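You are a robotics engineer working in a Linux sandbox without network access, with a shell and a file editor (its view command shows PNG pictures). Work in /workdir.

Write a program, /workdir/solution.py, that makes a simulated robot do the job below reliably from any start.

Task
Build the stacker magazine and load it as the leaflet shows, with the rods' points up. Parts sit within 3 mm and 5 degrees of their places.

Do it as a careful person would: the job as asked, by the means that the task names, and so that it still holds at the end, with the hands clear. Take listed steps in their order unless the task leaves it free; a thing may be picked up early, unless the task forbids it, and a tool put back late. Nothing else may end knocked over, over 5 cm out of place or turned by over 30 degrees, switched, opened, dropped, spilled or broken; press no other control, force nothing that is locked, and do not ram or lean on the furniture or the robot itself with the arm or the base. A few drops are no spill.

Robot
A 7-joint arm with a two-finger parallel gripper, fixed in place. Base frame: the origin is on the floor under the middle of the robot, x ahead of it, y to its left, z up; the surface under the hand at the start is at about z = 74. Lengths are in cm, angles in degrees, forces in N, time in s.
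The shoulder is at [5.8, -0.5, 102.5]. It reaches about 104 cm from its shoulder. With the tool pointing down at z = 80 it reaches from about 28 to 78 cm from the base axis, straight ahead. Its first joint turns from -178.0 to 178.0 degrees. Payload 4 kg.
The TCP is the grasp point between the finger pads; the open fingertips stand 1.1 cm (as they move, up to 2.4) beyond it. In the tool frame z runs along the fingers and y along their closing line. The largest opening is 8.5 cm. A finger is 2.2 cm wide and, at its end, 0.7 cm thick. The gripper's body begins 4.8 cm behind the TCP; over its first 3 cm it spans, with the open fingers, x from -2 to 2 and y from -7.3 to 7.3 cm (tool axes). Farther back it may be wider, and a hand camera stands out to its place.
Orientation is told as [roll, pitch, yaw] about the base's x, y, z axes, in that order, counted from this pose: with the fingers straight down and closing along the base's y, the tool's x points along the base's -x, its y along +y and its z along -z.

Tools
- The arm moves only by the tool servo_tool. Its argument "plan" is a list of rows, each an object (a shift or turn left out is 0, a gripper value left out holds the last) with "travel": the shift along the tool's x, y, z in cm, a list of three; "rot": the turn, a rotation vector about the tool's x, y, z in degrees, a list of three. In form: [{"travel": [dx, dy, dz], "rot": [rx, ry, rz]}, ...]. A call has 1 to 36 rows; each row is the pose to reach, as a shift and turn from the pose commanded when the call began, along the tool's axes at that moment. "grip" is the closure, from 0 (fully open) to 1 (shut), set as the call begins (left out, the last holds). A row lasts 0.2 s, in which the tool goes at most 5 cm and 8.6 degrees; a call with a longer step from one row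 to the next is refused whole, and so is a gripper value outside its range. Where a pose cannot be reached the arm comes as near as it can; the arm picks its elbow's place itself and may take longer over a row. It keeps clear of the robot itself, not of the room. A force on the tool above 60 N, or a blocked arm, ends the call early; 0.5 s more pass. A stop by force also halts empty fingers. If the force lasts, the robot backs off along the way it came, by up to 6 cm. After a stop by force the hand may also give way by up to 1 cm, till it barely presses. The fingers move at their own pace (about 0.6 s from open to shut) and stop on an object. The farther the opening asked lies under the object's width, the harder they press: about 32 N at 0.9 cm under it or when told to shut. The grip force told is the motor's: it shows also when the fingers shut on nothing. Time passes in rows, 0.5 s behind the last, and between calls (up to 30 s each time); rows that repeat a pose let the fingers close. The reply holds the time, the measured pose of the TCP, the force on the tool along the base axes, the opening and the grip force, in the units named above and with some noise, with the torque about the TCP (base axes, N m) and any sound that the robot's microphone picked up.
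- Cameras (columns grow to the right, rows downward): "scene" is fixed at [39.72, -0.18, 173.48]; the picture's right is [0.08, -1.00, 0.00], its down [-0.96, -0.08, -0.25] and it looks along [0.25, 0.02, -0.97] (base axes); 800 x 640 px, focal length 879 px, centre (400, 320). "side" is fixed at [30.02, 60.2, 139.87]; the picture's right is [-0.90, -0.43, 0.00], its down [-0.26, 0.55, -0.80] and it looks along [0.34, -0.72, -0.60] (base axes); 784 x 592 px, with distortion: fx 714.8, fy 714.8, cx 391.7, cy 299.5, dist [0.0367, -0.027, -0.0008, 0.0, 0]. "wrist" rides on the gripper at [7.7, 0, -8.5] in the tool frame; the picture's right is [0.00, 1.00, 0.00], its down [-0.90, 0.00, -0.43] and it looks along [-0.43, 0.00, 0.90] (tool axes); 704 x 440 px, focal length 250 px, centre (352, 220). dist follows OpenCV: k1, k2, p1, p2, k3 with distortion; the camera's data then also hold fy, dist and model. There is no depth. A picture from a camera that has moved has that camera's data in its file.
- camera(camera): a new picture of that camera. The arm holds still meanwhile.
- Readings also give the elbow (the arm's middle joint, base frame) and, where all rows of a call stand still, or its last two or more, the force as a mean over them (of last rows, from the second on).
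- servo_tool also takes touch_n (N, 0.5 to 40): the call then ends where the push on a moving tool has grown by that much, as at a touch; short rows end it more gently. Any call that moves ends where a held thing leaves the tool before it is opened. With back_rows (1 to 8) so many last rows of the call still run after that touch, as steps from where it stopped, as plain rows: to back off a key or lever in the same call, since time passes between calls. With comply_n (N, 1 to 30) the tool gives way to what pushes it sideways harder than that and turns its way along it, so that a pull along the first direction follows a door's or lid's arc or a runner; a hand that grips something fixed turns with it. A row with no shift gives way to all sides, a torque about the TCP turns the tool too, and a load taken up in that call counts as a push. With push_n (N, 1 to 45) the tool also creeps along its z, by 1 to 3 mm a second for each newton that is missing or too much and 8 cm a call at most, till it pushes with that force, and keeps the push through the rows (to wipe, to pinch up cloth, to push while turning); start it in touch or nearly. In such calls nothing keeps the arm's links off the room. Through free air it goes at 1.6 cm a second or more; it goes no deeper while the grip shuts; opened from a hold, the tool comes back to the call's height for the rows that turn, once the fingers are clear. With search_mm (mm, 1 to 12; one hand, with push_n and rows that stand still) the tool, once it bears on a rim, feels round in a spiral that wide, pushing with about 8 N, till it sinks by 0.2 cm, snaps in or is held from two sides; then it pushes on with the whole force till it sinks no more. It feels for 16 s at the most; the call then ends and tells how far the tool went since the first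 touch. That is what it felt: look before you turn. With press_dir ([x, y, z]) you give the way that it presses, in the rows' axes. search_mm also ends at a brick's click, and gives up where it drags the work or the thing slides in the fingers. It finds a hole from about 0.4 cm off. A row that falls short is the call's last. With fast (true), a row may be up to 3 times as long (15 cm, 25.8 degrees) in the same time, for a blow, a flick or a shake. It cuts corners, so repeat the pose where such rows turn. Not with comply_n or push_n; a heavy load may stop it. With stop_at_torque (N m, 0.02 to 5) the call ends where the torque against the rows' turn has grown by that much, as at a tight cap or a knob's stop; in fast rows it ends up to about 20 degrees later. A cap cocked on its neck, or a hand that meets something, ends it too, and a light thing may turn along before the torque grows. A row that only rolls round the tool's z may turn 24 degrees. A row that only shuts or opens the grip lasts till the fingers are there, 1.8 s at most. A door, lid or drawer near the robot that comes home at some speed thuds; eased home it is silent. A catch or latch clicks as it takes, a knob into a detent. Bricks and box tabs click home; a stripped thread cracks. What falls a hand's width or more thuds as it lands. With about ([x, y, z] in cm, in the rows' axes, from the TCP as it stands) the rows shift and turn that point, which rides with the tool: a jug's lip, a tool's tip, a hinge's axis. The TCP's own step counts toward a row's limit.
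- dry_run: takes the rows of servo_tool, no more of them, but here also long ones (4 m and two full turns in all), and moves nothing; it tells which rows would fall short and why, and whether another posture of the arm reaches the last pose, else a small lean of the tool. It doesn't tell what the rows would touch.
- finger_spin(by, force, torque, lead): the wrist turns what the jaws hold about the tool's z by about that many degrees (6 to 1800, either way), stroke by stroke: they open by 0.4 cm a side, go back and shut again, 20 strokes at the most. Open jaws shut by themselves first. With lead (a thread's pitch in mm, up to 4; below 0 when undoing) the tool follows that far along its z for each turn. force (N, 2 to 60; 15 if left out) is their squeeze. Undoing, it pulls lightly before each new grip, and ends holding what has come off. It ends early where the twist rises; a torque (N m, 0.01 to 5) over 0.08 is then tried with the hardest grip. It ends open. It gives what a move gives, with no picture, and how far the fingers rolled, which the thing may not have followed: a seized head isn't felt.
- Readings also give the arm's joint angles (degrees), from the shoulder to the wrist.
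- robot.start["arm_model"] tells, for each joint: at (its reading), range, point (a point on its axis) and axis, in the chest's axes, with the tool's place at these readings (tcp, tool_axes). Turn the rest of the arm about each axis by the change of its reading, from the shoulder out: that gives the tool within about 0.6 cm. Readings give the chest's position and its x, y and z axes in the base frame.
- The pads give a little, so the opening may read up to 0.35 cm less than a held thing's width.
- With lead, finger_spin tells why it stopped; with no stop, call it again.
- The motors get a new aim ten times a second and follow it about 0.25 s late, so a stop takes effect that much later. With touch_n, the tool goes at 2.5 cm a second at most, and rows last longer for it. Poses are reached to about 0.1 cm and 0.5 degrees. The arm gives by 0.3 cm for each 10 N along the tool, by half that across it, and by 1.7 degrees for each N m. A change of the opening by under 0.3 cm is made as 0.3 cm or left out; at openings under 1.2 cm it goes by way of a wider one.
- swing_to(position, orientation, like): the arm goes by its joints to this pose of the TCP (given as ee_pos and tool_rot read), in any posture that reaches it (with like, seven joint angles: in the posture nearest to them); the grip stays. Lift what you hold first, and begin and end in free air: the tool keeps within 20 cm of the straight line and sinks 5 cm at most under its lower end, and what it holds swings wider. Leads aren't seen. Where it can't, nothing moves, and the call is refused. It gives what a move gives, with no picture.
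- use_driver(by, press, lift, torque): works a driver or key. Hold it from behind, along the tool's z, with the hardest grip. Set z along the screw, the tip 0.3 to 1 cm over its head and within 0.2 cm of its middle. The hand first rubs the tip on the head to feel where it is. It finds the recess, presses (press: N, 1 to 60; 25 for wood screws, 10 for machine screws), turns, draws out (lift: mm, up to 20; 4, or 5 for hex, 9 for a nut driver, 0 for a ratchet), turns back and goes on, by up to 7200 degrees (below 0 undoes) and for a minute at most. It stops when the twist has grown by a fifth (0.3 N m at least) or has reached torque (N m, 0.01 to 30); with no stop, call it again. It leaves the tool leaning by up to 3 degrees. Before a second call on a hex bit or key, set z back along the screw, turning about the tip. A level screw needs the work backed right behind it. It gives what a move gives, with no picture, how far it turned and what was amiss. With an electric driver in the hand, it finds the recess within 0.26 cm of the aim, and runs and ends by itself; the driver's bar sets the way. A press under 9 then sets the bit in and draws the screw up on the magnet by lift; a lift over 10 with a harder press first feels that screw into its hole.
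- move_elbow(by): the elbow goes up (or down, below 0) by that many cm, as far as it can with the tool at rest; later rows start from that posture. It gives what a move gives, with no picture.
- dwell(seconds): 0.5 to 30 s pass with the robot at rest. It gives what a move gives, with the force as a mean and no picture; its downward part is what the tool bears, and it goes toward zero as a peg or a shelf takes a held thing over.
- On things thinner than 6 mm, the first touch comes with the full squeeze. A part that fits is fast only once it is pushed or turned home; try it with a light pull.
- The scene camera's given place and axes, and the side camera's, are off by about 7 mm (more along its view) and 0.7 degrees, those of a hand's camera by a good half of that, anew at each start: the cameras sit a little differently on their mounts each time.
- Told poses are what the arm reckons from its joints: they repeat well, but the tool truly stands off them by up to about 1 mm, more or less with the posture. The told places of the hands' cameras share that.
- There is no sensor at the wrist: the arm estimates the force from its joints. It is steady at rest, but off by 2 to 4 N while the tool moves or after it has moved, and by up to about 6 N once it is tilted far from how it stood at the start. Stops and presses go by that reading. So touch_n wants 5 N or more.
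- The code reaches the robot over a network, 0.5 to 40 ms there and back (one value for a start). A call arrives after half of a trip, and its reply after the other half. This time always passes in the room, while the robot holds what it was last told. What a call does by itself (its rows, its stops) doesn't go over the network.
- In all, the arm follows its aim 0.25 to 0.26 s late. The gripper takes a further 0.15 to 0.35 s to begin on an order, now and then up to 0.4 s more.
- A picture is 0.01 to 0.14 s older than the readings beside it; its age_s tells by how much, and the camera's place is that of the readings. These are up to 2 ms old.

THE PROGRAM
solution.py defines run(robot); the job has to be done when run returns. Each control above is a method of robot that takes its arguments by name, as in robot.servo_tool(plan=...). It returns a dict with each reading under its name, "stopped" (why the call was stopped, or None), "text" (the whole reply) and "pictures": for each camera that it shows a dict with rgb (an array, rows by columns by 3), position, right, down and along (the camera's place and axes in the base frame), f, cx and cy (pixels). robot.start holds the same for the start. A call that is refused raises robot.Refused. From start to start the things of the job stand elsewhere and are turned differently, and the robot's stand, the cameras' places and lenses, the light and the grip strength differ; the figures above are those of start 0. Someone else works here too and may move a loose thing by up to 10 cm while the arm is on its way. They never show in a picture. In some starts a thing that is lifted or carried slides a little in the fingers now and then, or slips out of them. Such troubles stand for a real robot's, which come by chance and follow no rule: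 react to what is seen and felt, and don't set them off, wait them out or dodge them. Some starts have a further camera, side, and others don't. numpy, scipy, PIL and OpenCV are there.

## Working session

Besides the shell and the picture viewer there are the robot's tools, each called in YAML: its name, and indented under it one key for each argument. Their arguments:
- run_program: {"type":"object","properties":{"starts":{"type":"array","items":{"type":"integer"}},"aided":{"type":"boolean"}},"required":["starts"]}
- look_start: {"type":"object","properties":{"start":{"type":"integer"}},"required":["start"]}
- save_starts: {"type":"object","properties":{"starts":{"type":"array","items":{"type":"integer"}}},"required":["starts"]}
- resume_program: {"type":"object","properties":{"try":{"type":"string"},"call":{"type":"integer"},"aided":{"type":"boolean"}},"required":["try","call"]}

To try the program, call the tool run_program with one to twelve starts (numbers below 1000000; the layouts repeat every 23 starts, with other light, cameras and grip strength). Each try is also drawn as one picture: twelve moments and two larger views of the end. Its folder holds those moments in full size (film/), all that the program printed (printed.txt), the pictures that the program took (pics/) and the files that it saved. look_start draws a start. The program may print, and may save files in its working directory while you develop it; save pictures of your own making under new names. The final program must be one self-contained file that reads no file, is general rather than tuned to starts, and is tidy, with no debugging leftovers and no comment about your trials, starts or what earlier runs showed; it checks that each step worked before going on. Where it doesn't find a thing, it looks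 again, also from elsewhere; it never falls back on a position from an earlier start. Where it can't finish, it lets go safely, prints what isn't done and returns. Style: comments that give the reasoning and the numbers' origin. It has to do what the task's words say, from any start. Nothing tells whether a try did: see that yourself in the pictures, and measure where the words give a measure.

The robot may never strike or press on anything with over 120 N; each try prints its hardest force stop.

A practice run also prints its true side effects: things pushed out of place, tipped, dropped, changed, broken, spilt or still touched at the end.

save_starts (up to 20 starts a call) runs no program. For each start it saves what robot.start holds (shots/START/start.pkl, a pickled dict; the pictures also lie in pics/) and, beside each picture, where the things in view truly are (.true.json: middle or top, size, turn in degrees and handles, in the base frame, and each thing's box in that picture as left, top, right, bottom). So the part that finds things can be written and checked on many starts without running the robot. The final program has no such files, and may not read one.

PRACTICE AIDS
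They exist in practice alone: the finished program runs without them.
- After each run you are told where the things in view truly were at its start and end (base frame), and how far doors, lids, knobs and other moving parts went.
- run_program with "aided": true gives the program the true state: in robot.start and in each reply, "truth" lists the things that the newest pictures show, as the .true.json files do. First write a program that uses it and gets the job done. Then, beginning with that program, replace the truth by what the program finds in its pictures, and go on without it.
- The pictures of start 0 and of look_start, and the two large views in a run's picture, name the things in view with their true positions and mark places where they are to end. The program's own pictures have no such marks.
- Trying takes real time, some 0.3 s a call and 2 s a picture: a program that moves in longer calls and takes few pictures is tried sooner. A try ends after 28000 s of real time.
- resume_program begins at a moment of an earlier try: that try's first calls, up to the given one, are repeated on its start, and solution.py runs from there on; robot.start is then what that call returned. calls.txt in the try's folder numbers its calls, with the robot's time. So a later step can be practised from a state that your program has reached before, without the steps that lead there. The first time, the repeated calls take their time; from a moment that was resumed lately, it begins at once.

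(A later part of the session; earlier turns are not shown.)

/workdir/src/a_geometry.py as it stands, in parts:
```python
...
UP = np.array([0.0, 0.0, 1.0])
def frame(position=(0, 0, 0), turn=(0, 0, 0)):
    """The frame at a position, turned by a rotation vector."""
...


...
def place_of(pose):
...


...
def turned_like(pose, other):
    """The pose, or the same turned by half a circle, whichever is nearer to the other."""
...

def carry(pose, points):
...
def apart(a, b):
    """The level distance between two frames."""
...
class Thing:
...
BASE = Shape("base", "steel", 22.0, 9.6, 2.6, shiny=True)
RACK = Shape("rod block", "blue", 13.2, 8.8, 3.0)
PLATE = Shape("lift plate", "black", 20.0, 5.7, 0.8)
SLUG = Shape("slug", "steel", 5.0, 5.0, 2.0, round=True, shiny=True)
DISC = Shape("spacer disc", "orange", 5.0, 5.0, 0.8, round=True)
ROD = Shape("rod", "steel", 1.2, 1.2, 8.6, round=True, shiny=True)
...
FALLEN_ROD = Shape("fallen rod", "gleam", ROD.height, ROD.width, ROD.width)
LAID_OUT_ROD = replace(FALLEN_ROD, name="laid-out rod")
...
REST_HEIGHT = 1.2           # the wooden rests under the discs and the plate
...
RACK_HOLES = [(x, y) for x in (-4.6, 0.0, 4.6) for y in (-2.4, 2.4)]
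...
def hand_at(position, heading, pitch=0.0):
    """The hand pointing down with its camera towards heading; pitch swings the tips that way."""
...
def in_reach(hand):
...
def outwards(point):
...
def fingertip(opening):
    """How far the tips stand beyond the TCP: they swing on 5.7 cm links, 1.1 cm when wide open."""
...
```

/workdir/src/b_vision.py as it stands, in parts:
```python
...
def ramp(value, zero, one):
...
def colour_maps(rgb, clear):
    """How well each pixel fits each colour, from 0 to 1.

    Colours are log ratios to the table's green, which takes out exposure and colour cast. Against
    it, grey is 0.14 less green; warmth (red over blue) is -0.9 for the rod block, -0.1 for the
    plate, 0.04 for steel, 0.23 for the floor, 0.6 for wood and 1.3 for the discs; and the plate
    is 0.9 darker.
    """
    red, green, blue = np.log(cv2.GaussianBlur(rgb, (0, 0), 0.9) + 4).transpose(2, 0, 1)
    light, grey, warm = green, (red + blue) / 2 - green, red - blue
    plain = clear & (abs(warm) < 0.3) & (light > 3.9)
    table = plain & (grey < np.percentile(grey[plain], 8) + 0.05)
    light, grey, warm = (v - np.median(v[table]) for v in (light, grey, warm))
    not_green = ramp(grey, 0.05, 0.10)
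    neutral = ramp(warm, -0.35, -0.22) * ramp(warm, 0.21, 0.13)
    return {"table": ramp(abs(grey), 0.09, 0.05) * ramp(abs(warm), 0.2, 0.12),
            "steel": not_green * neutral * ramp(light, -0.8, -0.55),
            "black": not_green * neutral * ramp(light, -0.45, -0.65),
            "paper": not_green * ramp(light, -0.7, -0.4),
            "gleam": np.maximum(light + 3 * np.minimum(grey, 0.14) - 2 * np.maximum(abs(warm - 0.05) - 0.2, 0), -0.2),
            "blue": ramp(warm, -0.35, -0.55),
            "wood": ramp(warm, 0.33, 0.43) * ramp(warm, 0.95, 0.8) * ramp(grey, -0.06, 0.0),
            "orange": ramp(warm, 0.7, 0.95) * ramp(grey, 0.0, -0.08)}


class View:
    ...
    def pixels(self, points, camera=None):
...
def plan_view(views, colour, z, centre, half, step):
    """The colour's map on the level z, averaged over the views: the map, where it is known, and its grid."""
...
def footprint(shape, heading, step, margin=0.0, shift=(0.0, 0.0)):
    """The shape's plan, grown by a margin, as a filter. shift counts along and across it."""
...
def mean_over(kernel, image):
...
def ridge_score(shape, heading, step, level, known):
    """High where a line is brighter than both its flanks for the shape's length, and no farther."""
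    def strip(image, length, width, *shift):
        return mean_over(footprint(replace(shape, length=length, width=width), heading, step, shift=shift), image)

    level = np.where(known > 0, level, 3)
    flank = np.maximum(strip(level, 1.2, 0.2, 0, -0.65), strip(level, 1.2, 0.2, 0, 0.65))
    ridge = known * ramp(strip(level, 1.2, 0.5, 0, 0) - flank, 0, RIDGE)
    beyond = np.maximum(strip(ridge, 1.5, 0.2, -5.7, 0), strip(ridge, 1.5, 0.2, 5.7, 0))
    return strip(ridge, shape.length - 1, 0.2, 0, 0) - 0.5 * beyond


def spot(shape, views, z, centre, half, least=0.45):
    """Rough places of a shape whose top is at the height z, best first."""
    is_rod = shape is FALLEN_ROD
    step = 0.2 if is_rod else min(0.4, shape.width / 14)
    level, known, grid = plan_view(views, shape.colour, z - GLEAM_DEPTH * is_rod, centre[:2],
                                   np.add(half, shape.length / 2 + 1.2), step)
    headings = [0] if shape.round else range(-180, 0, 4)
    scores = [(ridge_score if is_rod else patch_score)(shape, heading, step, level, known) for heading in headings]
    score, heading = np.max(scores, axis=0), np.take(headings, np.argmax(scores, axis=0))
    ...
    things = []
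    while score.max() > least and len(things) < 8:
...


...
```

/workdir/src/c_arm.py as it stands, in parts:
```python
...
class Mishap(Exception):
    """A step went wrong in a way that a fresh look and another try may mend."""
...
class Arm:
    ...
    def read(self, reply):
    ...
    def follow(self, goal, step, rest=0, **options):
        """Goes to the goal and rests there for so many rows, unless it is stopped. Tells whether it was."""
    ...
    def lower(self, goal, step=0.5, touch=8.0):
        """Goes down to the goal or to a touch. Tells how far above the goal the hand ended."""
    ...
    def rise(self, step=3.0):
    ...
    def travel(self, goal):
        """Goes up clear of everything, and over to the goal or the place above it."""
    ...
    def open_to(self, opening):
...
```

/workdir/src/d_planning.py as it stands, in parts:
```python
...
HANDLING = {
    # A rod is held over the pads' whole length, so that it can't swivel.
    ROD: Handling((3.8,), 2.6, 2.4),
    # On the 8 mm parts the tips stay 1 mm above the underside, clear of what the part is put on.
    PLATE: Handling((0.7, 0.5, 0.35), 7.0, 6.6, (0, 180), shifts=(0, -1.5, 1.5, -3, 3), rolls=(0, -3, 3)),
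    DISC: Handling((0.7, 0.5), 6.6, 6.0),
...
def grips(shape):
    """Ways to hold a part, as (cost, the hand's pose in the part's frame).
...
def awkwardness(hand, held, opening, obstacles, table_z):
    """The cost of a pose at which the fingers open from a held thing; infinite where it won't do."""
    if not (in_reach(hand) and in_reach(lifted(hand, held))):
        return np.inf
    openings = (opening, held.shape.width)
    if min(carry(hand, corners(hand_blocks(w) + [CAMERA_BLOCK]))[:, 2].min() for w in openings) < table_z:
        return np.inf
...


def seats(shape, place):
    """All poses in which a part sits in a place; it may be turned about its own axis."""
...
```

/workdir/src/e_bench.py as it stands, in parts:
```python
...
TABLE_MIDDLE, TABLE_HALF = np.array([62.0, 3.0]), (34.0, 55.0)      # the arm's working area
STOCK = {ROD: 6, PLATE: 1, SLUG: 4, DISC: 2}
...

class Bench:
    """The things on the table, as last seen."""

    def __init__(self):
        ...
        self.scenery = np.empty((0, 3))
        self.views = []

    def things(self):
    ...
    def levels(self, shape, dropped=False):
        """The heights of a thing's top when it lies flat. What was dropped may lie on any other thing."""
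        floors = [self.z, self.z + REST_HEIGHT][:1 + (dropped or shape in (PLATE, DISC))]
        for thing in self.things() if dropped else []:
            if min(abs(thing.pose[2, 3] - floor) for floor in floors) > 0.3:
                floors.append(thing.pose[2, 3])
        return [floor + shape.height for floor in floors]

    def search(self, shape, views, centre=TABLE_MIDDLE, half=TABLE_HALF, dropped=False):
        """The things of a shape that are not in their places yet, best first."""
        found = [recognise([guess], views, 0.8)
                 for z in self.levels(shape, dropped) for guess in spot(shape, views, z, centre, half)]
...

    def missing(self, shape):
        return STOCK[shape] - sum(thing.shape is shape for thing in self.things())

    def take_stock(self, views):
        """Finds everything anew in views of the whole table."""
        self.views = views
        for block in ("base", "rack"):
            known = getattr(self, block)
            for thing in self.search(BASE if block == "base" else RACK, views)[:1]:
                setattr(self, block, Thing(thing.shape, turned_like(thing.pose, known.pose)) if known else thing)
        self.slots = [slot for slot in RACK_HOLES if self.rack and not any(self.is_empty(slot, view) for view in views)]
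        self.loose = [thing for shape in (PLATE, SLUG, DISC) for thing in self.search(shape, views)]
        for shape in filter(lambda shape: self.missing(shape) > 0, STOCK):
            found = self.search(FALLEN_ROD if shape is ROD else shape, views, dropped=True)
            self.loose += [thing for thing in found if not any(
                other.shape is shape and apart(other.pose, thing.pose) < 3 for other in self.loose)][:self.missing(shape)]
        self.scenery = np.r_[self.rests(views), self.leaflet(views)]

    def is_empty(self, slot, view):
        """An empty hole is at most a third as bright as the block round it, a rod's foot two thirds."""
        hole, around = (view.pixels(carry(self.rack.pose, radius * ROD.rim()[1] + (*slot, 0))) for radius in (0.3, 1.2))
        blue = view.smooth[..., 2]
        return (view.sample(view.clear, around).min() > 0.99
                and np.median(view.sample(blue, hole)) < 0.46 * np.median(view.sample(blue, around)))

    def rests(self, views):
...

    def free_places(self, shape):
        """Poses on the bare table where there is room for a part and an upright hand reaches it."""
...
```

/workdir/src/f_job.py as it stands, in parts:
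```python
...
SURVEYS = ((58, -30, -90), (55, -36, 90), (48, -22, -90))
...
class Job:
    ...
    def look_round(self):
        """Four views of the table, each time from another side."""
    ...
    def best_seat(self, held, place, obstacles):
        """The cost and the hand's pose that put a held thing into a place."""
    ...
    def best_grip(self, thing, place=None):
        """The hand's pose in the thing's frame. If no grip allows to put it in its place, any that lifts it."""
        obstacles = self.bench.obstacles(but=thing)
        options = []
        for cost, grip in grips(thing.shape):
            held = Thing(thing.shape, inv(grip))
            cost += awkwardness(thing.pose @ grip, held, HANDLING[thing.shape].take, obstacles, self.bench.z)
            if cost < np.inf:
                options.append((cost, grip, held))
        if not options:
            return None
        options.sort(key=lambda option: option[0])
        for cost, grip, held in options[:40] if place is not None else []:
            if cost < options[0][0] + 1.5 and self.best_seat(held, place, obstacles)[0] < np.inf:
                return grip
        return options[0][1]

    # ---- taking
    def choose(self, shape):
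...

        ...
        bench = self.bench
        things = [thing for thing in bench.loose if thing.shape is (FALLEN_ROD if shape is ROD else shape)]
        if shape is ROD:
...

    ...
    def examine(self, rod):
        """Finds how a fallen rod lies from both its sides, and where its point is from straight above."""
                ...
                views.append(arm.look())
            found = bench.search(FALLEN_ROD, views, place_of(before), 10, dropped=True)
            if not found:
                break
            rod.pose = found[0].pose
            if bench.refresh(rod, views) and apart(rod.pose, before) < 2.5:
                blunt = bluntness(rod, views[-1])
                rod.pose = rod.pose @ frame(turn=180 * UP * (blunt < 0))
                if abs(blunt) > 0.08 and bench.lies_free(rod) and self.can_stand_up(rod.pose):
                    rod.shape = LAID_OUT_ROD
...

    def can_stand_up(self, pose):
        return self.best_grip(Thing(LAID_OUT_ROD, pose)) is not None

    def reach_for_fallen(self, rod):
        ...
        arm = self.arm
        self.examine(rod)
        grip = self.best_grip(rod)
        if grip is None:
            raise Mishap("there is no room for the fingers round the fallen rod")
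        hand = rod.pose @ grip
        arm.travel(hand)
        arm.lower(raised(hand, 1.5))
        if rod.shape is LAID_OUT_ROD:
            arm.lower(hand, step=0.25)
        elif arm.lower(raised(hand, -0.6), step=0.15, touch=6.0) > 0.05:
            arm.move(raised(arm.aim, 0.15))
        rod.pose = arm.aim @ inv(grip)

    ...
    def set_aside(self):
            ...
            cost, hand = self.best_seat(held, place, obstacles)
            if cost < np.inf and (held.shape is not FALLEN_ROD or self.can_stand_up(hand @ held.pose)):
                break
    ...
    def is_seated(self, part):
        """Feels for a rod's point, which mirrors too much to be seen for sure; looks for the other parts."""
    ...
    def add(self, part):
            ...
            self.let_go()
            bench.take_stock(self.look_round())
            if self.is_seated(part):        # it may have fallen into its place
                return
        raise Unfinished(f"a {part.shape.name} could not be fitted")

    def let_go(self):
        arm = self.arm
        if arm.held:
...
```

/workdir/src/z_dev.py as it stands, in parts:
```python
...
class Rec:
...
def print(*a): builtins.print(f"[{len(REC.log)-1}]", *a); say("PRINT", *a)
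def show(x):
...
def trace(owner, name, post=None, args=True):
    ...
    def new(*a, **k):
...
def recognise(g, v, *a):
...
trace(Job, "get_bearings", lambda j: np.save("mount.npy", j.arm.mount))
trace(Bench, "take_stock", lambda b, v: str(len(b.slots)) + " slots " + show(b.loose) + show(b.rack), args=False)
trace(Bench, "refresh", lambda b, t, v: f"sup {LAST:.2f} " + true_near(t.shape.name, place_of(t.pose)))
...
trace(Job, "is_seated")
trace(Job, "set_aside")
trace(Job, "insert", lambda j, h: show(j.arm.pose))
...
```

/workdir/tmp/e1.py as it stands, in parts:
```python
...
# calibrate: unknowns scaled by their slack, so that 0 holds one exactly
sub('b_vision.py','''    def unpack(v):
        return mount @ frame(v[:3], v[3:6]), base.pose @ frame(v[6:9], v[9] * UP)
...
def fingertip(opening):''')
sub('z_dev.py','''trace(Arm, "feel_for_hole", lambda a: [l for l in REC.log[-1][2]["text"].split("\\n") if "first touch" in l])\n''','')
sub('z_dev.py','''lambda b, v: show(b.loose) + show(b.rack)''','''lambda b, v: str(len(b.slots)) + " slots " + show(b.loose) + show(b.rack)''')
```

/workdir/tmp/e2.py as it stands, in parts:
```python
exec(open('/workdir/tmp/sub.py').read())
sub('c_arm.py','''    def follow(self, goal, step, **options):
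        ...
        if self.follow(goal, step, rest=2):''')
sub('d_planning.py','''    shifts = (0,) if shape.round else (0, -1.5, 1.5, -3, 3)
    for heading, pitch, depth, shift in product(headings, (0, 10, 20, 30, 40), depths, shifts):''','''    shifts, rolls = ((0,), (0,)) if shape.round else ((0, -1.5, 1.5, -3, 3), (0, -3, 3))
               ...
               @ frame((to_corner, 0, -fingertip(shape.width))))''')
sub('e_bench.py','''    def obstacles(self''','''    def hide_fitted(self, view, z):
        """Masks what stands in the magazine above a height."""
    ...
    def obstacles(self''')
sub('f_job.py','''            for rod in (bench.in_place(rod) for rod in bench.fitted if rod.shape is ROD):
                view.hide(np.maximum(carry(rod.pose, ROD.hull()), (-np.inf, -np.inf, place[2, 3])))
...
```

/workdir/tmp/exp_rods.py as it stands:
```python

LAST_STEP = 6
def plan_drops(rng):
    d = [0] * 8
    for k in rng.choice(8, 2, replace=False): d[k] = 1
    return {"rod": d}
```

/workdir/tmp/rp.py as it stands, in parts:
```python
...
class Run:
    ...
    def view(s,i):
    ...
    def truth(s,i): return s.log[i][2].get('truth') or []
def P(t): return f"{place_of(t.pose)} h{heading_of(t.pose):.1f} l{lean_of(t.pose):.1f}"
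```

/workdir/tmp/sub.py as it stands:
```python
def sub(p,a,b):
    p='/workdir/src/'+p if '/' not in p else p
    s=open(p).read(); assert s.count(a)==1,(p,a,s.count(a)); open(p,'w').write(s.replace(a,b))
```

run_program:
  starts: [2,5]
  aided: true

```text
start 2: the program ran to its end; ended at 905 s after 434 calls; force stops 0; side effects: none; picture: runs/014_start2/film.png
truly, at the start (base frame, cm): guide rod middle [59.0, 36.0, 78.9], turned -122.0 degrees; guide rod middle [56.6, 32.1, 78.9], turned -122.0 degrees; guide rod middle [54.1, 28.2, 78.9], turned -122.0 degrees; guide rod middle [63.1, 33.5, 78.9], turned -122.0 degrees; guide rod middle [60.6, 29.6, 78.9], turned -122.0 degrees; guide rod middle [58.2, 25.7, 78.9], turned -122.0 degrees; lift plate middle [41.0, 6.9, 75.6], turned -97.0 degrees; sawn slug middle [40.4, -11.7, 75.0], turned 46.0 degrees; sawn slug middle [51.7, -12.5, 75.0], turned -56.0 degrees; spacer disc middle [63.1, -5.9, 75.6], turned -97.0 degrees; sawn slug middle [38.9, -24.3, 75.0], turned -172.0 degrees; sawn slug middle [57.8, -28.6, 75.0], turned -119.0 degrees; spacer disc middle [62.1, -14.2, 75.6], turned -97.0 degrees; rod block middle [58.6, 30.8, 75.5], turned -122.0 degrees; magazine base middle [54.5, 10.0, 75.3], turned -90.0 degrees
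truly, at the end (base frame, cm): guide rod middle [52.7, 15.2, 79.1], turned -120.0 degrees; guide rod middle [56.3, 10.0, 79.1], turned -90.0 degrees; guide rod middle [58.2, 11.6, 77.2], turned -170.0 degrees; guide rod middle [51.4, 9.4, 77.2], turned -30.0 degrees; guide rod middle [56.3, 4.8, 79.1], turned -105.0 degrees; guide rod middle [56.3, 15.2, 79.1], turned -139.0 degrees; lift plate middle [41.0, 6.9, 75.6], turned -97.0 degrees; sawn slug middle [40.4, -11.7, 75.0], turned 46.0 degrees; sawn slug middle [51.7, -12.5, 75.0], turned -56.0 degrees; spacer disc middle [63.1, -5.9, 75.6], turned -97.0 degrees; sawn slug middle [38.9, -24.3, 75.0], turned -172.0 degrees; sawn slug middle [57.8, -28.6, 75.0], turned -119.0 degrees; spacer disc middle [62.1, -14.2, 75.6], turned -97.0 degrees; magazine base middle [54.5, 10.0, 75.3], turned -90.0 degrees; rod block middle [58.6, 30.8, 75.5], turned -122.0 degrees; pad rest middle [62.6, -10.1, 74.6], turned -97.0 degrees
[36] the rod slipped out of the fingers; looking again
[57] the fallen rod is not seen well; looking again
[234] the rod slipped out of the fingers; looking again
[255] the fallen rod is not seen well; looking again
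[275] the fallen rod is not seen well; looking again
[301] there is no room for the fingers round the fallen rod; looking again
[321] the fallen rod is not seen well; looking again
[347] there is no room for the fingers round the fallen rod; looking again
[373] there is no room for the fingers round the fallen rod; looking again
[393] the fallen rod is not seen well; looking again
[419] there is no room for the fingers round the fallen rod; looking again
[432] Stopped: a rod could not be fitted. Not fitted: rod, rod.

start 5: the program ran to its end; ended at 475 s after 247 calls; force stops 0; side effects: none; picture: runs/014_start5/film.png
truly, at the start (base frame, cm): guide rod middle [48.1, 39.6, 78.9], turned -98.0 degrees; guide rod middle [47.5, 35.0, 78.9], turned -98.0 degrees; guide rod middle [46.9, 30.5, 78.9], turned -98.0 degrees; guide rod middle [52.9, 38.9, 78.9], turned -98.0 degrees; guide rod middle [52.2, 34.4, 78.9], turned -98.0 degrees; guide rod middle [51.6, 29.8, 78.9], turned -98.0 degrees; lift plate middle [46.0, 10.7, 75.6], turned -79.0 degrees; sawn slug middle [46.4, -7.3, 75.0], turned -175.0 degrees; sawn slug middle [52.5, -31.2, 75.0], turned 10.0 degrees; spacer disc middle [65.5, -11.3, 75.6], turned -94.0 degrees; sawn slug middle [56.3, -8.7, 75.0], turned -163.0 degrees; sawn slug middle [49.4, -19.3, 75.0], turned 62.0 degrees; spacer disc middle [65.0, -19.6, 75.6], turned -94.0 degrees; rod block middle [49.9, 34.7, 75.5], turned -98.0 degrees; magazine base middle [59.5, 10.0, 75.3], turned -90.0 degrees
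truly, at the end (base frame, cm): guide rod middle [57.7, 10.0, 79.1], turned -135.0 degrees; guide rod middle [61.3, 10.0, 79.1], turned -90.0 degrees; guide rod middle [61.3, 15.2, 79.1], turned -120.0 degrees; guide rod middle [57.7, 4.8, 79.1], turned -144.0 degrees; guide rod middle [57.7, 15.2, 79.1], turned 151.0 degrees; guide rod middle [61.3, 4.8, 79.1], turned -105.0 degrees; lift plate middle [46.0, 10.7, 75.6], turned -79.0 degrees; sawn slug middle [46.4, -7.3, 75.0], turned -175.0 degrees; sawn slug middle [52.5, -31.2, 75.0], turned 10.0 degrees; spacer disc middle [65.5, -11.3, 75.6], turned -94.0 degrees; sawn slug middle [56.3, -8.7, 75.0], turned -163.0 degrees; sawn slug middle [49.4, -19.3, 75.0], turned 62.0 degrees; spacer disc middle [65.0, -19.6, 75.6], turned -94.0 degrees; magazine base middle [59.5, 10.0, 75.3], turned -90.0 degrees; leaflet middle [86.2, 8.4, 87.3], turned -71.0 degrees; pad rest middle [65.2, -15.4, 74.6], turned -94.0 degrees
[96] the rod slipped out of the fingers; looking again
[186] the rod slipped out of the fingers; looking again
[245] The magazine is built and loaded.
```

```bash
cd /workdir; grep -v -E "refresh (rod block|base)|feel_height|is_seated.*True" runs/014_start5/log.txt | cut -c1-170 | sed -n 4,60p; echo; grep -E "INJ|PRINT|blunt|examine|set_aside|STOP|take_stock|choose" runs/014_start2/log.txt | sed -E 's/(lift plate|slug|spacer disc)@[^l]*l[0-9.]*,? ?//g' | cut -c1-190 | head -50
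```

```text
[ 24   41] get_bearings  -> None None
[ 24   41] choose  -> rod@[46.82 30.49 83.17]h-98l0.0 
[ 32   58] take  -> None w1.21
[ 35   62] check_hold  -> None held [ 0.02  0.   -1.31]h135l0.1 mid [61.29 15.17 88.71] TRUE [61.3, 15.2, 88.7] y-120.0 t0
[ 38   69] insert [61.24 15.22 82.06]h15l0.1 -> True [61.25 15.24 82.07]h15l0.1
[ 45   80] choose  -> rod@[47.5  35.01 83.17]h-98l0.0 
[ 52   91] take  -> None w1.21
[ 55   95] check_hold  -> None held [-0.    0.   -1.32]h135l0.2 mid [61.27 10.02 88.69] TRUE [61.3, 10.0, 88.7] y-90.0 t0
[ 58  102] insert [61.28 10.03 82.05]h45l0.2 -> True [61.27 10.02 82.05]h45l0.2
[ 65  113] choose  -> rod@[51.62 29.77 83.17]h-98l0.0 
[ 72  124] take  -> None w1.21
[ 75  128] check_hold  -> None held [-0.01  0.   -1.31]h150l0.2 mid [61.33  4.8  88.76] TRUE [61.3, 4.8, 88.8] y-105.0 t0
[ 78  135] insert [61.29  4.79 82.06]h45l0.2 -> True [61.29  4.76 82.03]h45l0.3
[ 85  146] choose  -> rod@[52.21 34.33 83.17]h-98l0.0 
[ 92  157] take  -> None w1.21
[ 94  160] INJ rod [54.38 26.69 91.8 ]
[ 96  162] PRINT the rod slipped out of the fingers; looking again
[105  172] take_stock  -> None 2 slots (lift plate@[45.93 10.79 75.78]h-79l4.0, slug@[ 49.34 -19.27  75.97]h0l0.0, slug@[46.42 -7.28 75.97]h0l0.0, slug@[56.24 -8.66 75.97
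[110  203] is_seated rod@[-5.2 -1.8  6.8]h0l0.0 -> False 
[110  203] choose  -> fallen rod@[59.61 26.08 75.17]h-129l0.0 
[117  210] refresh fallen rod@[59.56 26.14 75.17]h-128l0.0 -> True sup 0.97 TRUE [59.6, 26.2, 74.6] y-38.0 t90
[117  210] bluntness  -> 0.28 
[117  210] examine fallen rod@[59.56 26.14 75.17]h-128l0.0 -> None TRUE [59.6, 26.2, 74.6] y-38.0 t90
[123  226] take  -> None w1.15
[129  242] set_aside  -> None 
[129  242] choose  -> fallen rod@[60.   36.   75.17]h90l0.0 
[136  250] refresh fallen rod@[59.97 35.77 75.17]h-89l0.0 -> True sup 0.96 TRUE [60.0, 35.9, 74.6] y180.0 t90
[136  250] bluntness  -> -0.20 
[136  250] examine laid-out rod@[59.97 35.77 75.17]h91l0.0 -> None TRUE [60.0, 35.9, 74.6] y180.0 t90
[141  266] take  -> None w1.21
[145  272] check_hold  -> None held [-2.28  0.    0.32]h0l40.0 mid [57.65 15.26 88.77] TRUE [57.7, 15.3, 88.7] y152.0 t1
[148  280] insert [57.18 17.1  82.15]h105l40.0 -> True [57.2  17.07 82.28]h105l40.2
[155  294] choose  -> rod@[48.11 39.57 83.17]h-98l0.0 
[162  305] take  -> None w1.21
[165  308] check_hold  -> None held [ 0.04  0.   -1.2 ]h135l0.2 mid [57.77 10.01 88.81] TRUE [57.8, 10.0, 88.8] y-135.0 t0
[168  316] insert [57.6  10.04 82.17]h-0l0.2 -> True [57.63 10.02 82.17]h-0l0.2
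[175  326] choose  -> rod@[52.89 38.89 83.17]h-98l0.0 
[182  337] take  -> None w1.21
[184  339] INJ rod [54.05 30.38 91.8 ]
[186  343] PRINT the rod slipped out of the fingers; looking again
[195  353] take_stock  -> None 0 slots (lift plate@[45.95 10.83 75.74]h-79l1.2, slug@[ 49.31 -19.29  75.97]h0l0.0, slug@[ 52.46 -31.13  75.97]h0l0.0, slug@[46.37 -7.23 75
[200  384] is_seated rod@[ 5.2 -1.8  6.8]h0l0.0 -> False 
[200  384] choose  -> fallen rod@[54.69 28.99 75.52]h-94l2.2 
[207  391] refresh fallen rod@[54.65 29.05 75.17]h-93l0.0 -> True sup 0.96 TRUE [54.7, 29.2, 74.6] y-3.0 t90
[207  391] bluntness  -> -0.14 
[207  391] examine fallen rod@[54.65 29.05 75.17]h87l0.0 -> None TRUE [54.7, 29.2, 74.6] y-3.0 t90
[213  409] take  -> None w1.21
[219  422] set_aside  -> None 
[219  422] choose  -> fallen rod@[62.   30.   75.17]h30l0.0 
[226  428] refresh fallen rod@[62.09 29.83 75.17]h-151l0.0 -> True sup 0.97 TRUE [62.2, 29.9, 74.6] y-60.0 t90
[226  428] bluntness  -> -0.11 
[226  428] examine laid-out rod@[62.09 29.83 75.17]h29l0.0 -> None TRUE [62.2, 29.9, 74.6] y-60.0 t90
[231  442] take  -> None w1.21
[235  451] check_hold  -> None held [-2.28  0.    0.32]h0l40.0 mid [57.72  4.88 88.83] TRUE [57.7, 4.8, 88.7] y-145.0 t1
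[238  459] insert [57.17  3.02 82.15]h-105l40.0 -> True [57.2   3.01 82.28]h-105l40.2
[245  473] PRINT The magazine is built and loaded.
[247  475] cpu 69.80796945099999

[ 24   41] take_stock  -> None 6 slots ()rod block@[58.58 30.83 76.96]h-122l0.0
[ 24   41] choose  -> rod@[54.11 28.2  83.16]h-122l0.0 
[ 34   60] INJ rod [54.87 23.84 91.79]
[ 36   62] PRINT the rod slipped out of the fingers; looking again
[ 45   73] take_stock  -> None 5 slots (fallen rod@[76.85  2.71 85.6 ]h-21l18.7)rod block@[58.64 30.86 76.96]h-122l0.0
[ 50  103] choose  -> fallen rod@[76.85  2.71 85.6 ]h-21l18.7 
[ 57  109] PRINT the fallen rod is not seen well; looking again
[ 65  121] take_stock  -> None 5 slots (fallen rod@[88.61 57.68 84.36]h-92l0.0)rod block@[58.6  30.83 76.96]h-122l0.0
[ 70  152] choose  -> rod@[58.2  25.66 83.16]h-122l0.0 
[163  276] choose  -> rod@[56.53 32.11 83.16]h-122l0.0 
[183  308] choose  -> rod@[60.63 29.54 83.16]h-122l0.0 
[203  341] choose  -> rod@[58.97 36.01 83.16]h-122l0.0 
[223  373] choose  -> rod@[63.04 33.44 83.16]h-122l0.0 
[232  387] INJ rod [56.13 17.82 91.78]
[234  390] PRINT the rod slipped out of the fingers; looking again
[243  400] take_stock  -> None 0 slots (fallen rod@[78.56 -2.34 84.66]h-151l22.5, fallen rod@[92.76 33.   84.78]h-148l5.5)rod block@[58.58 30.83 76.96]h-122l0.0
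[248  432] choose  -> fallen rod@[78.56 -2.34 84.66]h-151l22.5 
[255  438] PRINT the fallen rod is not seen well; looking again
[263  451] take_stock  -> None 0 slots (fallen rod@[78.22  1.99 84.46]h-22l20.0, fallen rod@[51.17  9.17 77.76]h-121l0.0)rod block@[58.63 30.83 76.96]h-122l0.0
[268  487] choose  -> fallen rod@[78.22  1.99 84.46]h-22l20.0 
[275  493] PRINT the fallen rod is not seen well; looking again
[283  507] take_stock  -> None 0 slots (fallen rod@[88.22 57.34 84.56]h-91l0.0, fallen rod@[51.2   9.25 77.76]h-121l0.0)rod block@[58.59 30.79 76.96]h-122l0.0
[288  541] choose  -> fallen rod@[51.2   9.25 77.76]h-121l0.0 
[301  557] bluntness  -> -0.27 
[301  557] examine fallen rod@[58.15 11.75 77.83]h100l1.3 -> None TRUE [58.2, 11.6, 77.2] y-170.0 t90
[301  557] PRINT there is no room for the fingers round the fallen rod; looking again
[309  572] take_stock  -> None 0 slots (fallen rod@[78.75 -2.21 84.45]h-151l22.2, fallen rod@[58.2  11.59 77.76]h-81l0.0)rod block@[58.58 30.84 76.96]h-122l0.0
[314  604] choose  -> fallen rod@[78.75 -2.21 84.45]h-151l22.2 
[321  611] PRINT the fallen rod is not seen well; looking again
[329  624] take_stock  -> None 0 slots (fallen rod@[93.82 19.97 84.64]h-18l11.2, fallen rod@[51.16  9.24 77.76]h-121l0.0)rod block@[58.61 30.84 76.96]h-122l0.0
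[334  655] choose  -> fallen rod@[51.16  9.24 77.76]h-121l0.0 
[347  670] bluntness  -> -0.20 
[347  670] examine fallen rod@[58.17 11.56 77.8 ]h100l1.1 -> None TRUE [58.2, 11.6, 77.2] y-170.0 t90
[347  670] PRINT there is no room for the fingers round the fallen rod; looking again
[355  685] take_stock  -> None 0 slots (fallen rod@[88.15 57.32 84.56]h-90l0.0, fallen rod@[51.31  9.35 77.76]h-121l0.0)rod block@[58.6  30.81 76.96]h-122l0.0
[360  718] choose  -> fallen rod@[51.31  9.35 77.76]h-121l0.0 
[373  733] bluntness  -> -0.19 
[373  733] examine fallen rod@[58.15 11.65 77.79]h100l1.1 -> None TRUE [58.2, 11.6, 77.2] y-170.0 t90
[373  733] PRINT there is no room for the fingers round the fallen rod; looking again
[381  748] take_stock  -> None 0 slots (fallen rod@[76.05 40.62 85.49]h-150l31.9, fallen rod@[79.11 -2.02 84.17]h-151l20.1)rod block@[58.57 30.81 76.96]h-122l0.0
[386  781] choose  -> fallen rod@[79.11 -2.02 84.17]h-151l20.1 
[393  788] PRINT the fallen rod is not seen well; looking again
[401  801] take_stock  -> None 0 slots (fallen rod@[94.1  19.86 84.54]h-18l10.2, fallen rod@[51.2   9.24 78.16]h-121l0.0)rod block@[58.62 30.83 76.96]h-122l0.0
[406  838] choose  -> fallen rod@[51.2   9.24 78.16]h-121l0.0 
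[419  854] bluntness  -> -0.18 
[419  854] examine fallen rod@[58.18 11.59 77.76]h100l0.0 -> None TRUE [58.2, 11.6, 77.2] y-170.0 t90
[419  854] PRINT there is no room for the fingers round the fallen rod; looking again
[427  869] take_stock  -> None 0 slots (fallen rod@[88.14 57.19 84.56]h-89l0.0, fallen rod@[51.3   9.32 77.76]h-120l0.0)rod block@[58.58 30.82 76.96]h-122l0.0
[432  903] PRINT Stopped: a rod could not be fitted. Not fitted: rod, rod.
```

```bash
cd /workdir && python - <<'E'
exec(open('tmp/sub.py').read())
sub('e_bench.py','''        """The heights of a thing's top when it lies flat. What was dropped may lie on any other thing."""
        floors = [self.z, self.z + REST_HEIGHT][:1 + (dropped or shape in (PLATE, DISC))]
        for thing in self.things() if dropped else []:
            if min(abs(thing.pose[2, 3] - floor) for floor in floors) > 0.3:
                floors.append(thing.pose[2, 3])
''','''        """The heights of a thing's top when it lies flat.

        What was dropped may lie on any other thing, but only the plate on the rods' points.
        """
        floors = [self.z, self.z + REST_HEIGHT][:1 + (dropped or shape in (PLATE, DISC))]
        for thing in self.things() if dropped else []:
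            top = thing.pose[2, 3]
            if min(abs(top - floor) for floor in floors) > 0.3 and (thing.shape is not ROD or shape is PLATE):
                floors.append(top)
''')
E
cat > tmp/t_rod4.py <<'E'
exec(open('/workdir/tmp/rp.py').read())
import re
for r in sys.argv[1:]:
    R=Run(r); L=open(R.d+'/log.txt').read()
    ends=[int(m) for m in re.findall(r'\[ *(\d+) +\d+\] take_stock',L)][1:5]
    b=Bench(); b.z=73.97
    V=[R.view(i) for i in R.shots[:4]]; b.base=b.search(BASE,V)[0]; b.take_stock(V); print('first',[ (P(t),round(recognise([t],V)[1],2)) for t in b.search(FALLEN_ROD,V,dropped=True)])
    for e in ends:
        ids=[i for i in R.shots if i<=e][-4:]; V=[R.view(i) for i in ids]
        t0=time.time(); F=b.search(FALLEN_ROD,V,dropped=True)
        print(r,e,{tuple(x['centre']) for i in ids for x in R.truth(i) if 'rod' in x['name'] and x['tilt']>20},round(time.time()-t0))
        for t in F: print('    ',P(t),round(recognise([t],V)[1],2))
E
python tmp/t_rod4.py 014_start2 & python tmp/t_rod4.py 014_start5 013_start227 013_start210 > tmp/o.txt; wait; cat tmp/o.txt
```

```text
first []
014_start2 45 {(57.9, 11.5, 77.2)} 15
     [58.16 11.27 75.17] h-71.7 l0.0 0.75
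014_start2 65 {(57.9, 11.5, 77.2)} 14
014_start2 243 {(51.4, 9.4, 77.2), (58.2, 11.6, 77.2)} 14
     [58.22 11.5  77.77] h-80.6 l0.0 0.72
     [81.17 44.02 79.15] h-150.9 l22.9 0.67
     [51.1   9.17 77.77] h-121.2 l0.0 0.64
014_start2 263 {(51.4, 9.4, 77.2), (58.2, 11.6, 77.2)} 14
     [51.17  9.17 77.77] h-121.1 l0.0 0.83
     [58.4  11.37 76.37] h-80.4 l0.0 0.76
first []
014_start5 105 {(59.6, 26.2, 74.6)} 14
     [59.62 26.08 75.17] h-128.8 l0.0 0.95
014_start5 195 {(54.7, 29.2, 74.6)} 15
     [54.62 28.93 75.84] h-93.6 l2.8 0.97
first [('[93.11 -4.42 78.17] h-103.5 l0.0', np.float64(0.62))]
013_start227 62 set() 13
013_start227 125 {(61.6, 1.3, 77.2)} 13
013_start227 167 {(61.6, 1.3, 77.2)} 14
     [61.7   1.25 77.18] h-111.5 l7.7 0.91
013_start227 204 {(61.6, 1.3, 77.2)} 14
     [61.7   1.1  77.77] h-110.7 l0.0 0.87
first []
013_start210 290 set() 16
     [75.31  9.59 77.94] h-17.0 l24.8 0.78
     [75.27 15.58 77.08] h179.6 l0.0 0.76
     [75.1  -5.52 76.99] h-179.7 l19.2 0.75
```

```bash
cd /workdir && python - <<'E'
exec(open('tmp/rp.py').read())
rows=[]
for r,ids,c in (('014_start2',[59,61,63,65],(57.9,11.5,77.2)),('014_start2',[39,41,43,45],(57.9,11.5,77.2)),('013_start227',[119,121,123,125],(61.6,1.3,77.2)),('013_start210',[284,286,288,290],(75.3,9.6,77))):
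    R=Run(r); row=[]
    for i in ids:
        v=R.view(i); u=v.pixels(np.array([c]))[0]
        im=cv2.getRectSubPix(v.rgb[...,::-1].copy()*(0.6+0.4*v.clear[...,None]),(130,90),tuple(map(float,u)))
        row.append(cv2.resize(im,None,fx=2.3,fy=2.3,interpolation=cv2.INTER_CUBIC))
    rows.append(np.hstack(row))
cv2.imwrite('tmp/a.png',np.clip(np.vstack(rows),0,255).astype('u1'))
E
```

```text
(no output)
```

View /workdir/tmp/a.png

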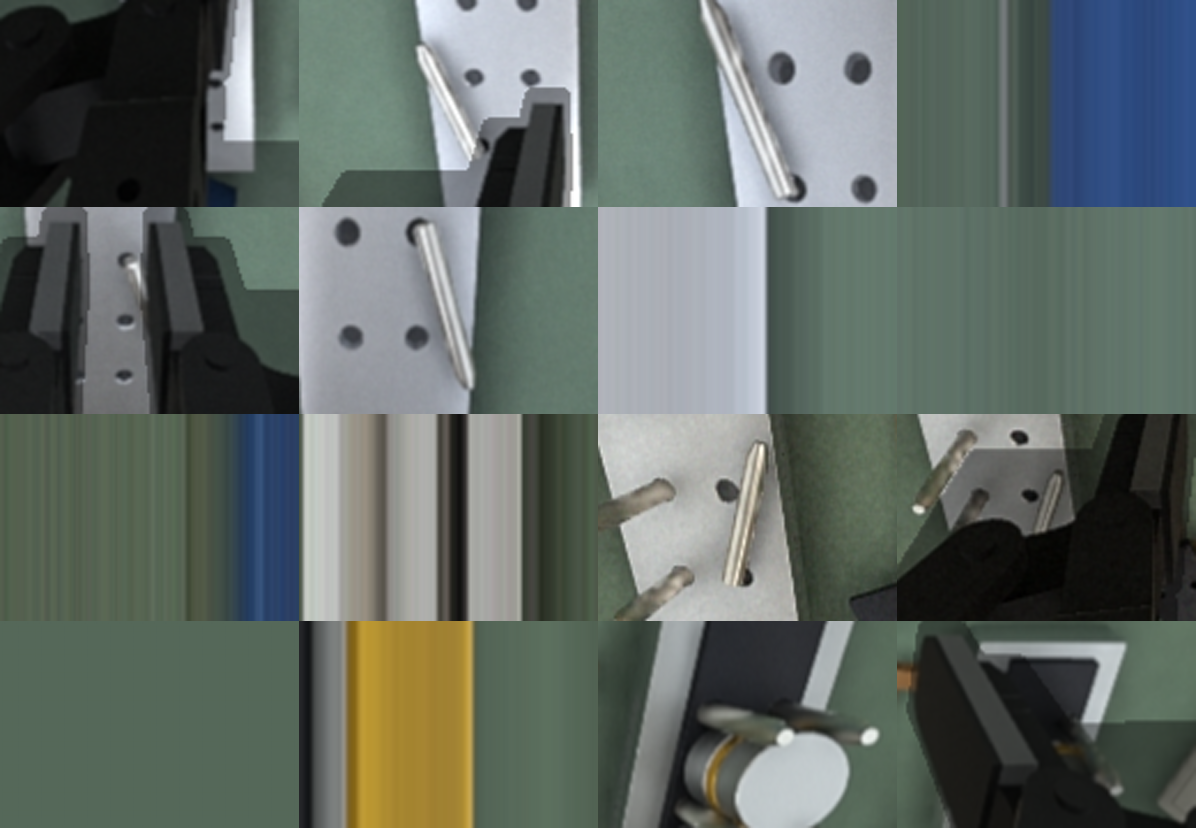

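```bash
cd /workdir && python - <<'E'
exec(open('tmp/sub.py').read())
sub('b_vision.py','''            "gleam": np.maximum(light + 3 * np.minimum(grey, 0.14) - 2 * np.maximum(abs(warm - 0.05) - 0.2, 0), -0.2),
''','''            "gleam": np.maximum(light + detail + 3 * np.minimum(grey, 0.14) - 2 * np.maximum(abs(warm) - 0.25, 0), -0.2),
''')
sub('b_vision.py','''    not_green = ramp(grey, 0.05, 0.10)
''','''    detail = np.log(rgb[..., 1] + 4) - green       # what the blur took out
    not_green = ramp(grey, 0.05, 0.10)
''')
sub('b_vision.py','''    flank = np.maximum(strip(level, 1.2, 0.2, 0, -0.65), strip(level, 1.2, 0.2, 0, 0.65))
''','''    flank = np.maximum(*(np.minimum(*(strip(level, 1.2, 0.15, 0, side * aside) for aside in (0.5, 0.7))) for side in (-1, 1)))
''')
sub('b_vision.py','''    step = 0.2 if is_rod''','''    step = 0.15 if is_rod''')
E
sed -i 's/\[1:5\]/[1:4]/' tmp/t_rod4.py
python tmp/t_rod4.py 014_start2 & python tmp/t_rod4.py 013_start227 > tmp/o.txt; wait; cat tmp/o.txt
```

```text
first [('[80.32 16.22 76.37] h-91.2 l0.0', np.float64(0.66))]
014_start2 45 {(57.9, 11.5, 77.2)} 32
     [58.05 11.35 76.37] h-71.8 l0.0 0.93
014_start2 65 {(57.9, 11.5, 77.2)} 29
     [57.89 11.43 77.77] h-71.9 l0.0 0.72
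014_start2 243 {(51.4, 9.4, 77.2), (58.2, 11.6, 77.2)} 25
     [51.18  9.22 77.77] h-121.4 l0.0 0.86
     [58.18 11.59 77.77] h-80.2 l0.0 0.82
first [('[93.15 -4.43 78.17] h-103.7 l0.0', np.float64(0.82))]
013_start227 62 set() 31
013_start227 125 {(61.6, 1.3, 77.2)} 29
     [61.99  1.47 77.17] h-110.5 l0.0 0.88
     [93.52 -3.98 78.17] h-105.2 l0.0 0.67
013_start227 167 {(61.6, 1.3, 77.2)} 25
     [61.65  1.23 77.6 ] h-110.9 l3.4 0.97
```

```bash
cd /workdir && python - <<'E'
exec(open('tmp/sub.py').read())
s=open('src/e_bench.py').read()
a=s.index('    def missing'); b=s.index('    def is_empty')
s=s[:a]+'''    def missing(self, shape):
        """How many parts of a shape are not accounted for."""
        return STOCK[shape] - sum(thing.shape in (shape, lying(shape)) for thing in self.things())

    def take_stock(self, views):
        """Finds everything anew in views of the whole table."""
        for block in ("base", "rack"):
            known = getattr(self, block)
            for thing in self.search(BASE if block == "base" else RACK, views)[:1]:
                setattr(self, block, Thing(thing.shape, turned_like(thing.pose, known.pose)) if known else thing)
        self.slots = [slot for slot in RACK_HOLES if self.rack and not any(self.is_empty(slot, view) for view in views)]
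        self.loose = [thing for shape in (PLATE, SLUG, DISC) for thing in self.search(shape, views)]
        leaflet = self.leaflet(views)
        self.scenery = np.r_[self.rests(views), leaflet]
        green, _, self.grid = plan_view(views, "table", self.z, TABLE_MIDDLE, TABLE_HALF, 1.0)
        self.table = cv2.morphologyEx(np.float32(green > 0.5), cv2.MORPH_CLOSE, np.ones((15, 15)))     # under things too
        for shape in STOCK:
            for thing in self.search(lying(shape), views, dropped=True) if self.missing(shape) > 0 else []:
                is_drawn = (norm(leaflet[:, :2] - thing.pose[:2, 3], axis=1) < 1.5).any()
                is_known = any(other.shape is shape and apart(other.pose, thing.pose) < 3 for other in self.loose)
                if self.missing(shape) > 0 and not (is_drawn or is_known):
                    self.loose.append(thing)

'''+s[b:]
a=s.index('    def free_places')
s=s[:a]+'''    def is_over_table(self, points):
        return cKDTree(self.grid[self.table > 0][:, :2]).query(points[:, :2])[0].max() < 1.0

    def free_places(self, shape):
        """Poses on the bare table where there is room for a part and an upright hand reaches it."""
        bare = self.table * np.float32(cKDTree(self.obstacles()[:, :2]).query(self.grid[..., :2])[0] > 1.0)
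        margin = 3.0 if shape is FALLEN_ROD else 1.0        # a rod may roll a little
        places = []
        for heading in [0] if shape.round else range(0, 180, 30):
            fits = mean_over(footprint(shape, heading, 1.0, margin), bare) > 0.995
            places += [frame(point + shape.height * UP, heading * UP) for point in self.grid[::2, ::2][fits[::2, ::2]]
                       if in_reach(hand_at(point + 18 * UP, outwards(point)))]
        return places
'''
s=s.replace('''        self.views = []
''','''        self.table = self.grid = None       # where the table is, on a 1 cm grid
''')
s=s.replace('''

class Bench:''','''

def lying(shape):
    """The shape that a part shows when it has been dropped."""
    return FALLEN_ROD if shape is ROD else shape


class Bench:''')
open('src/e_bench.py','w').write(s)
sub('f_job.py','thing.shape is (FALLEN_ROD if shape is ROD else shape)]','thing.shape is lying(shape)]')
sub('f_job.py','''            bench.take_stock(self.look_round())
            if self.is_seated(part):        # it may have fallen into its place
                return
''','''            bench.take_stock(self.look_round())
            if self.is_seated(part):        # it may have fallen into its place
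                return
            for _ in SURVEYS[1:]:           # else it has to be found, as it may be in the way
                if bench.missing(part.shape) > 0:
                    bench.take_stock(self.look_round())
''')
sub('f_job.py','''            found = bench.search(FALLEN_ROD, views, place_of(before), 10, dropped=True)
            if not found:
                break
            rod.pose = found[0].pose
''','''            found = bench.search(FALLEN_ROD, views, place_of(before), 10, dropped=True)
            if not found:
                break
            rod.pose = min(found, key=lambda new: apart(new.pose, before)).pose
''')
sub('f_job.py','''        self.examine(rod)
        grip = self.best_grip(rod)
        if grip is None:
            raise Mishap("there is no room for the fingers round the fallen rod")
        hand = rod.pose @ grip
        arm.travel(hand)
''','''        self.examine(rod)
        if self.best_grip(rod) is None:
            self.nudge(rod)
            self.examine(rod)
        grip = self.best_grip(rod)
        if grip is None:
            raise Mishap("there is no room for the fingers round the fallen rod")
        hand = rod.pose @ grip
        arm.travel(hand)
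        arm.open_to(HANDLING[rod.shape].take)
''')
sub('f_job.py','''    def can_stand_up(self, pose):
        return self.best_grip(Thing(LAID_OUT_ROD, pose)) is not None
''','''    def nudge(self, rod):
        """Pushes a fallen rod lengthwise with the shut fingers, just as far as there is room to grip it."""
        arm, bench = self.arm, self.bench
        obstacles = bench.obstacles(but=rod)
        for length, way in product((2, 4, 6, 9, 12, 15), (-1, 1)):
            stages = [rod.pose @ frame((way * x, 0, 0)) for x in np.linspace(0, length, length + 1)]
            fronts = np.array([carry(stage, (way * rod.shape.length / 2, 0, -0.3)) for stage in stages])
            if (not bench.is_over_table(fronts) or cKDTree(obstacles).query(fronts[1:])[0].min() < 0.4
                    or not grip_options(Thing(FALLEN_ROD, stages[-1]), obstacles, bench.z)):
                continue
            for push in pushes(way):
                if all(awkwardness(stage @ push, None, 0.0, obstacles, bench.z) < np.inf for stage in stages):
                    arm.travel(stages[0] @ push)
                    arm.open_to(0.0)
                    if arm.lower(stages[0] @ push) < 0.3:
                        arm.follow(stages[-1] @ push @ frame((0, 0, 0)), 0.4, touch_n=8.0)
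                        rod.pose = arm.aim @ inv(push)
                    arm.rise()
                    return

    def can_stand_up(self, pose, obstacles):
        return bool(grip_options(Thing(LAID_OUT_ROD, pose), obstacles, self.bench.z))
''')
sub('f_job.py','self.can_stand_up(rod.pose):','self.can_stand_up(rod.pose, bench.obstacles(but=rod)):')
sub('f_job.py','self.can_stand_up(hand @ held.pose))','self.can_stand_up(hand @ held.pose, obstacles))')
sub('f_job.py','''arm.follow(stages[-1] @ push @ frame((0, 0, 0)), 0.4, touch_n=8.0)''','''arm.follow(stages[-1] @ push, 0.4, touch_n=8.0)''')
sub('f_job.py','''        options = []
        for cost, grip in grips(thing.shape):
            held = Thing(thing.shape, inv(grip))
            cost += awkwardness(thing.pose @ grip, held, HANDLING[thing.shape].take, obstacles, self.bench.z)
            if cost < np.inf:
                options.append((cost, grip, held))
        if not options:
            return None
        options.sort(key=lambda option: option[0])
        for cost, grip, held in options[:40] if place is not None else []:
            if cost < options[0][0] + 1.5 and self.best_seat(held, place, obstacles)[0] < np.inf:
                return grip
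        return options[0][1]
''','''        options = grip_options(thing, obstacles, self.bench.z)
        for cost, grip in options[:40] if place is not None else []:
            if cost < options[0][0] + 1.5 and self.best_seat(Thing(thing.shape, inv(grip)), place, obstacles)[0] < np.inf:
                return grip
        return options[0][1] if options else None
''')
sub('d_planning.py','''def seats(''','''def grip_options(thing, obstacles, table_z):
    """The grips for which there is room, cheapest first."""
    options = [(cost + awkwardness(thing.pose @ grip, Thing(thing.shape, inv(grip)), HANDLING[thing.shape].take,
                                   obstacles, table_z), grip) for cost, grip in grips(thing.shape)]
    return sorted((option for option in options if option[0] < np.inf), key=lambda option: option[0])


def pushes(way):
    """Poses, in a fallen rod's frame, from which the shut fingers push it this way along its length."""
    for pitch, aside, heading in product((0, 15), (0, -0.4, 0.4, -0.8, 0.8), (-90, 90)):
        tips = (-way * (FALLEN_ROD.length / 2 + 1.3), aside, 1.1 * np.sin(np.radians(pitch)) - 0.85)
        yield hand_at(tips, heading, pitch) @ frame((0, 0, -fingertip(0.0)))


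def seats(''')
sub('d_planning.py','''    openings = (opening, held.shape.width)
''','''    openings = (opening, held.shape.width) if held else (opening,)
''')
sub('d_planning.py','''"""The cost of a pose at which the fingers open from a held thing; infinite where it won't do."""''','''"""The cost of a pose at which the fingers have this opening or hold a thing; infinite where it won't do."""''')
sub('z_dev.py','trace(Job, "set_aside")','trace(Job, "set_aside"); trace(Job, "nudge")')
sub('z_dev.py','''trace(Bench, "take_stock", lambda b, v: str(len(b.slots)) + " slots " + show(b.loose) + show(b.rack), args=False)''','''trace(Bench, "take_stock", lambda b, v: str(len(b.slots)) + " slots " + str([b.missing(s) for s in STOCK]) + show([t for t in b.loose if t.shape is FALLEN_ROD or t.pose[2, 3] > 76.3]), args=False)''')
sub('tmp/sum.py','blunt|examine','blunt|examine|nudge')
E
sh tmp/mkexp.sh tmp/exp_rods.py; grep -n "" runs/014_start2/calls.txt | sed -n 232,240p | cut -c1-150
```

```text
1442 solution.py
232:232 386.8 s servo_tool
233:233 388.1 s servo_tool
234:234 389.9 s servo_tool
235:235 391.1 s servo_tool
236:236 394.4 s servo_tool
237:237 394.4 s camera
238:238 396.3 s servo_tool
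239:239 396.3 s camera
240:240 398.3 s servo_tool
```

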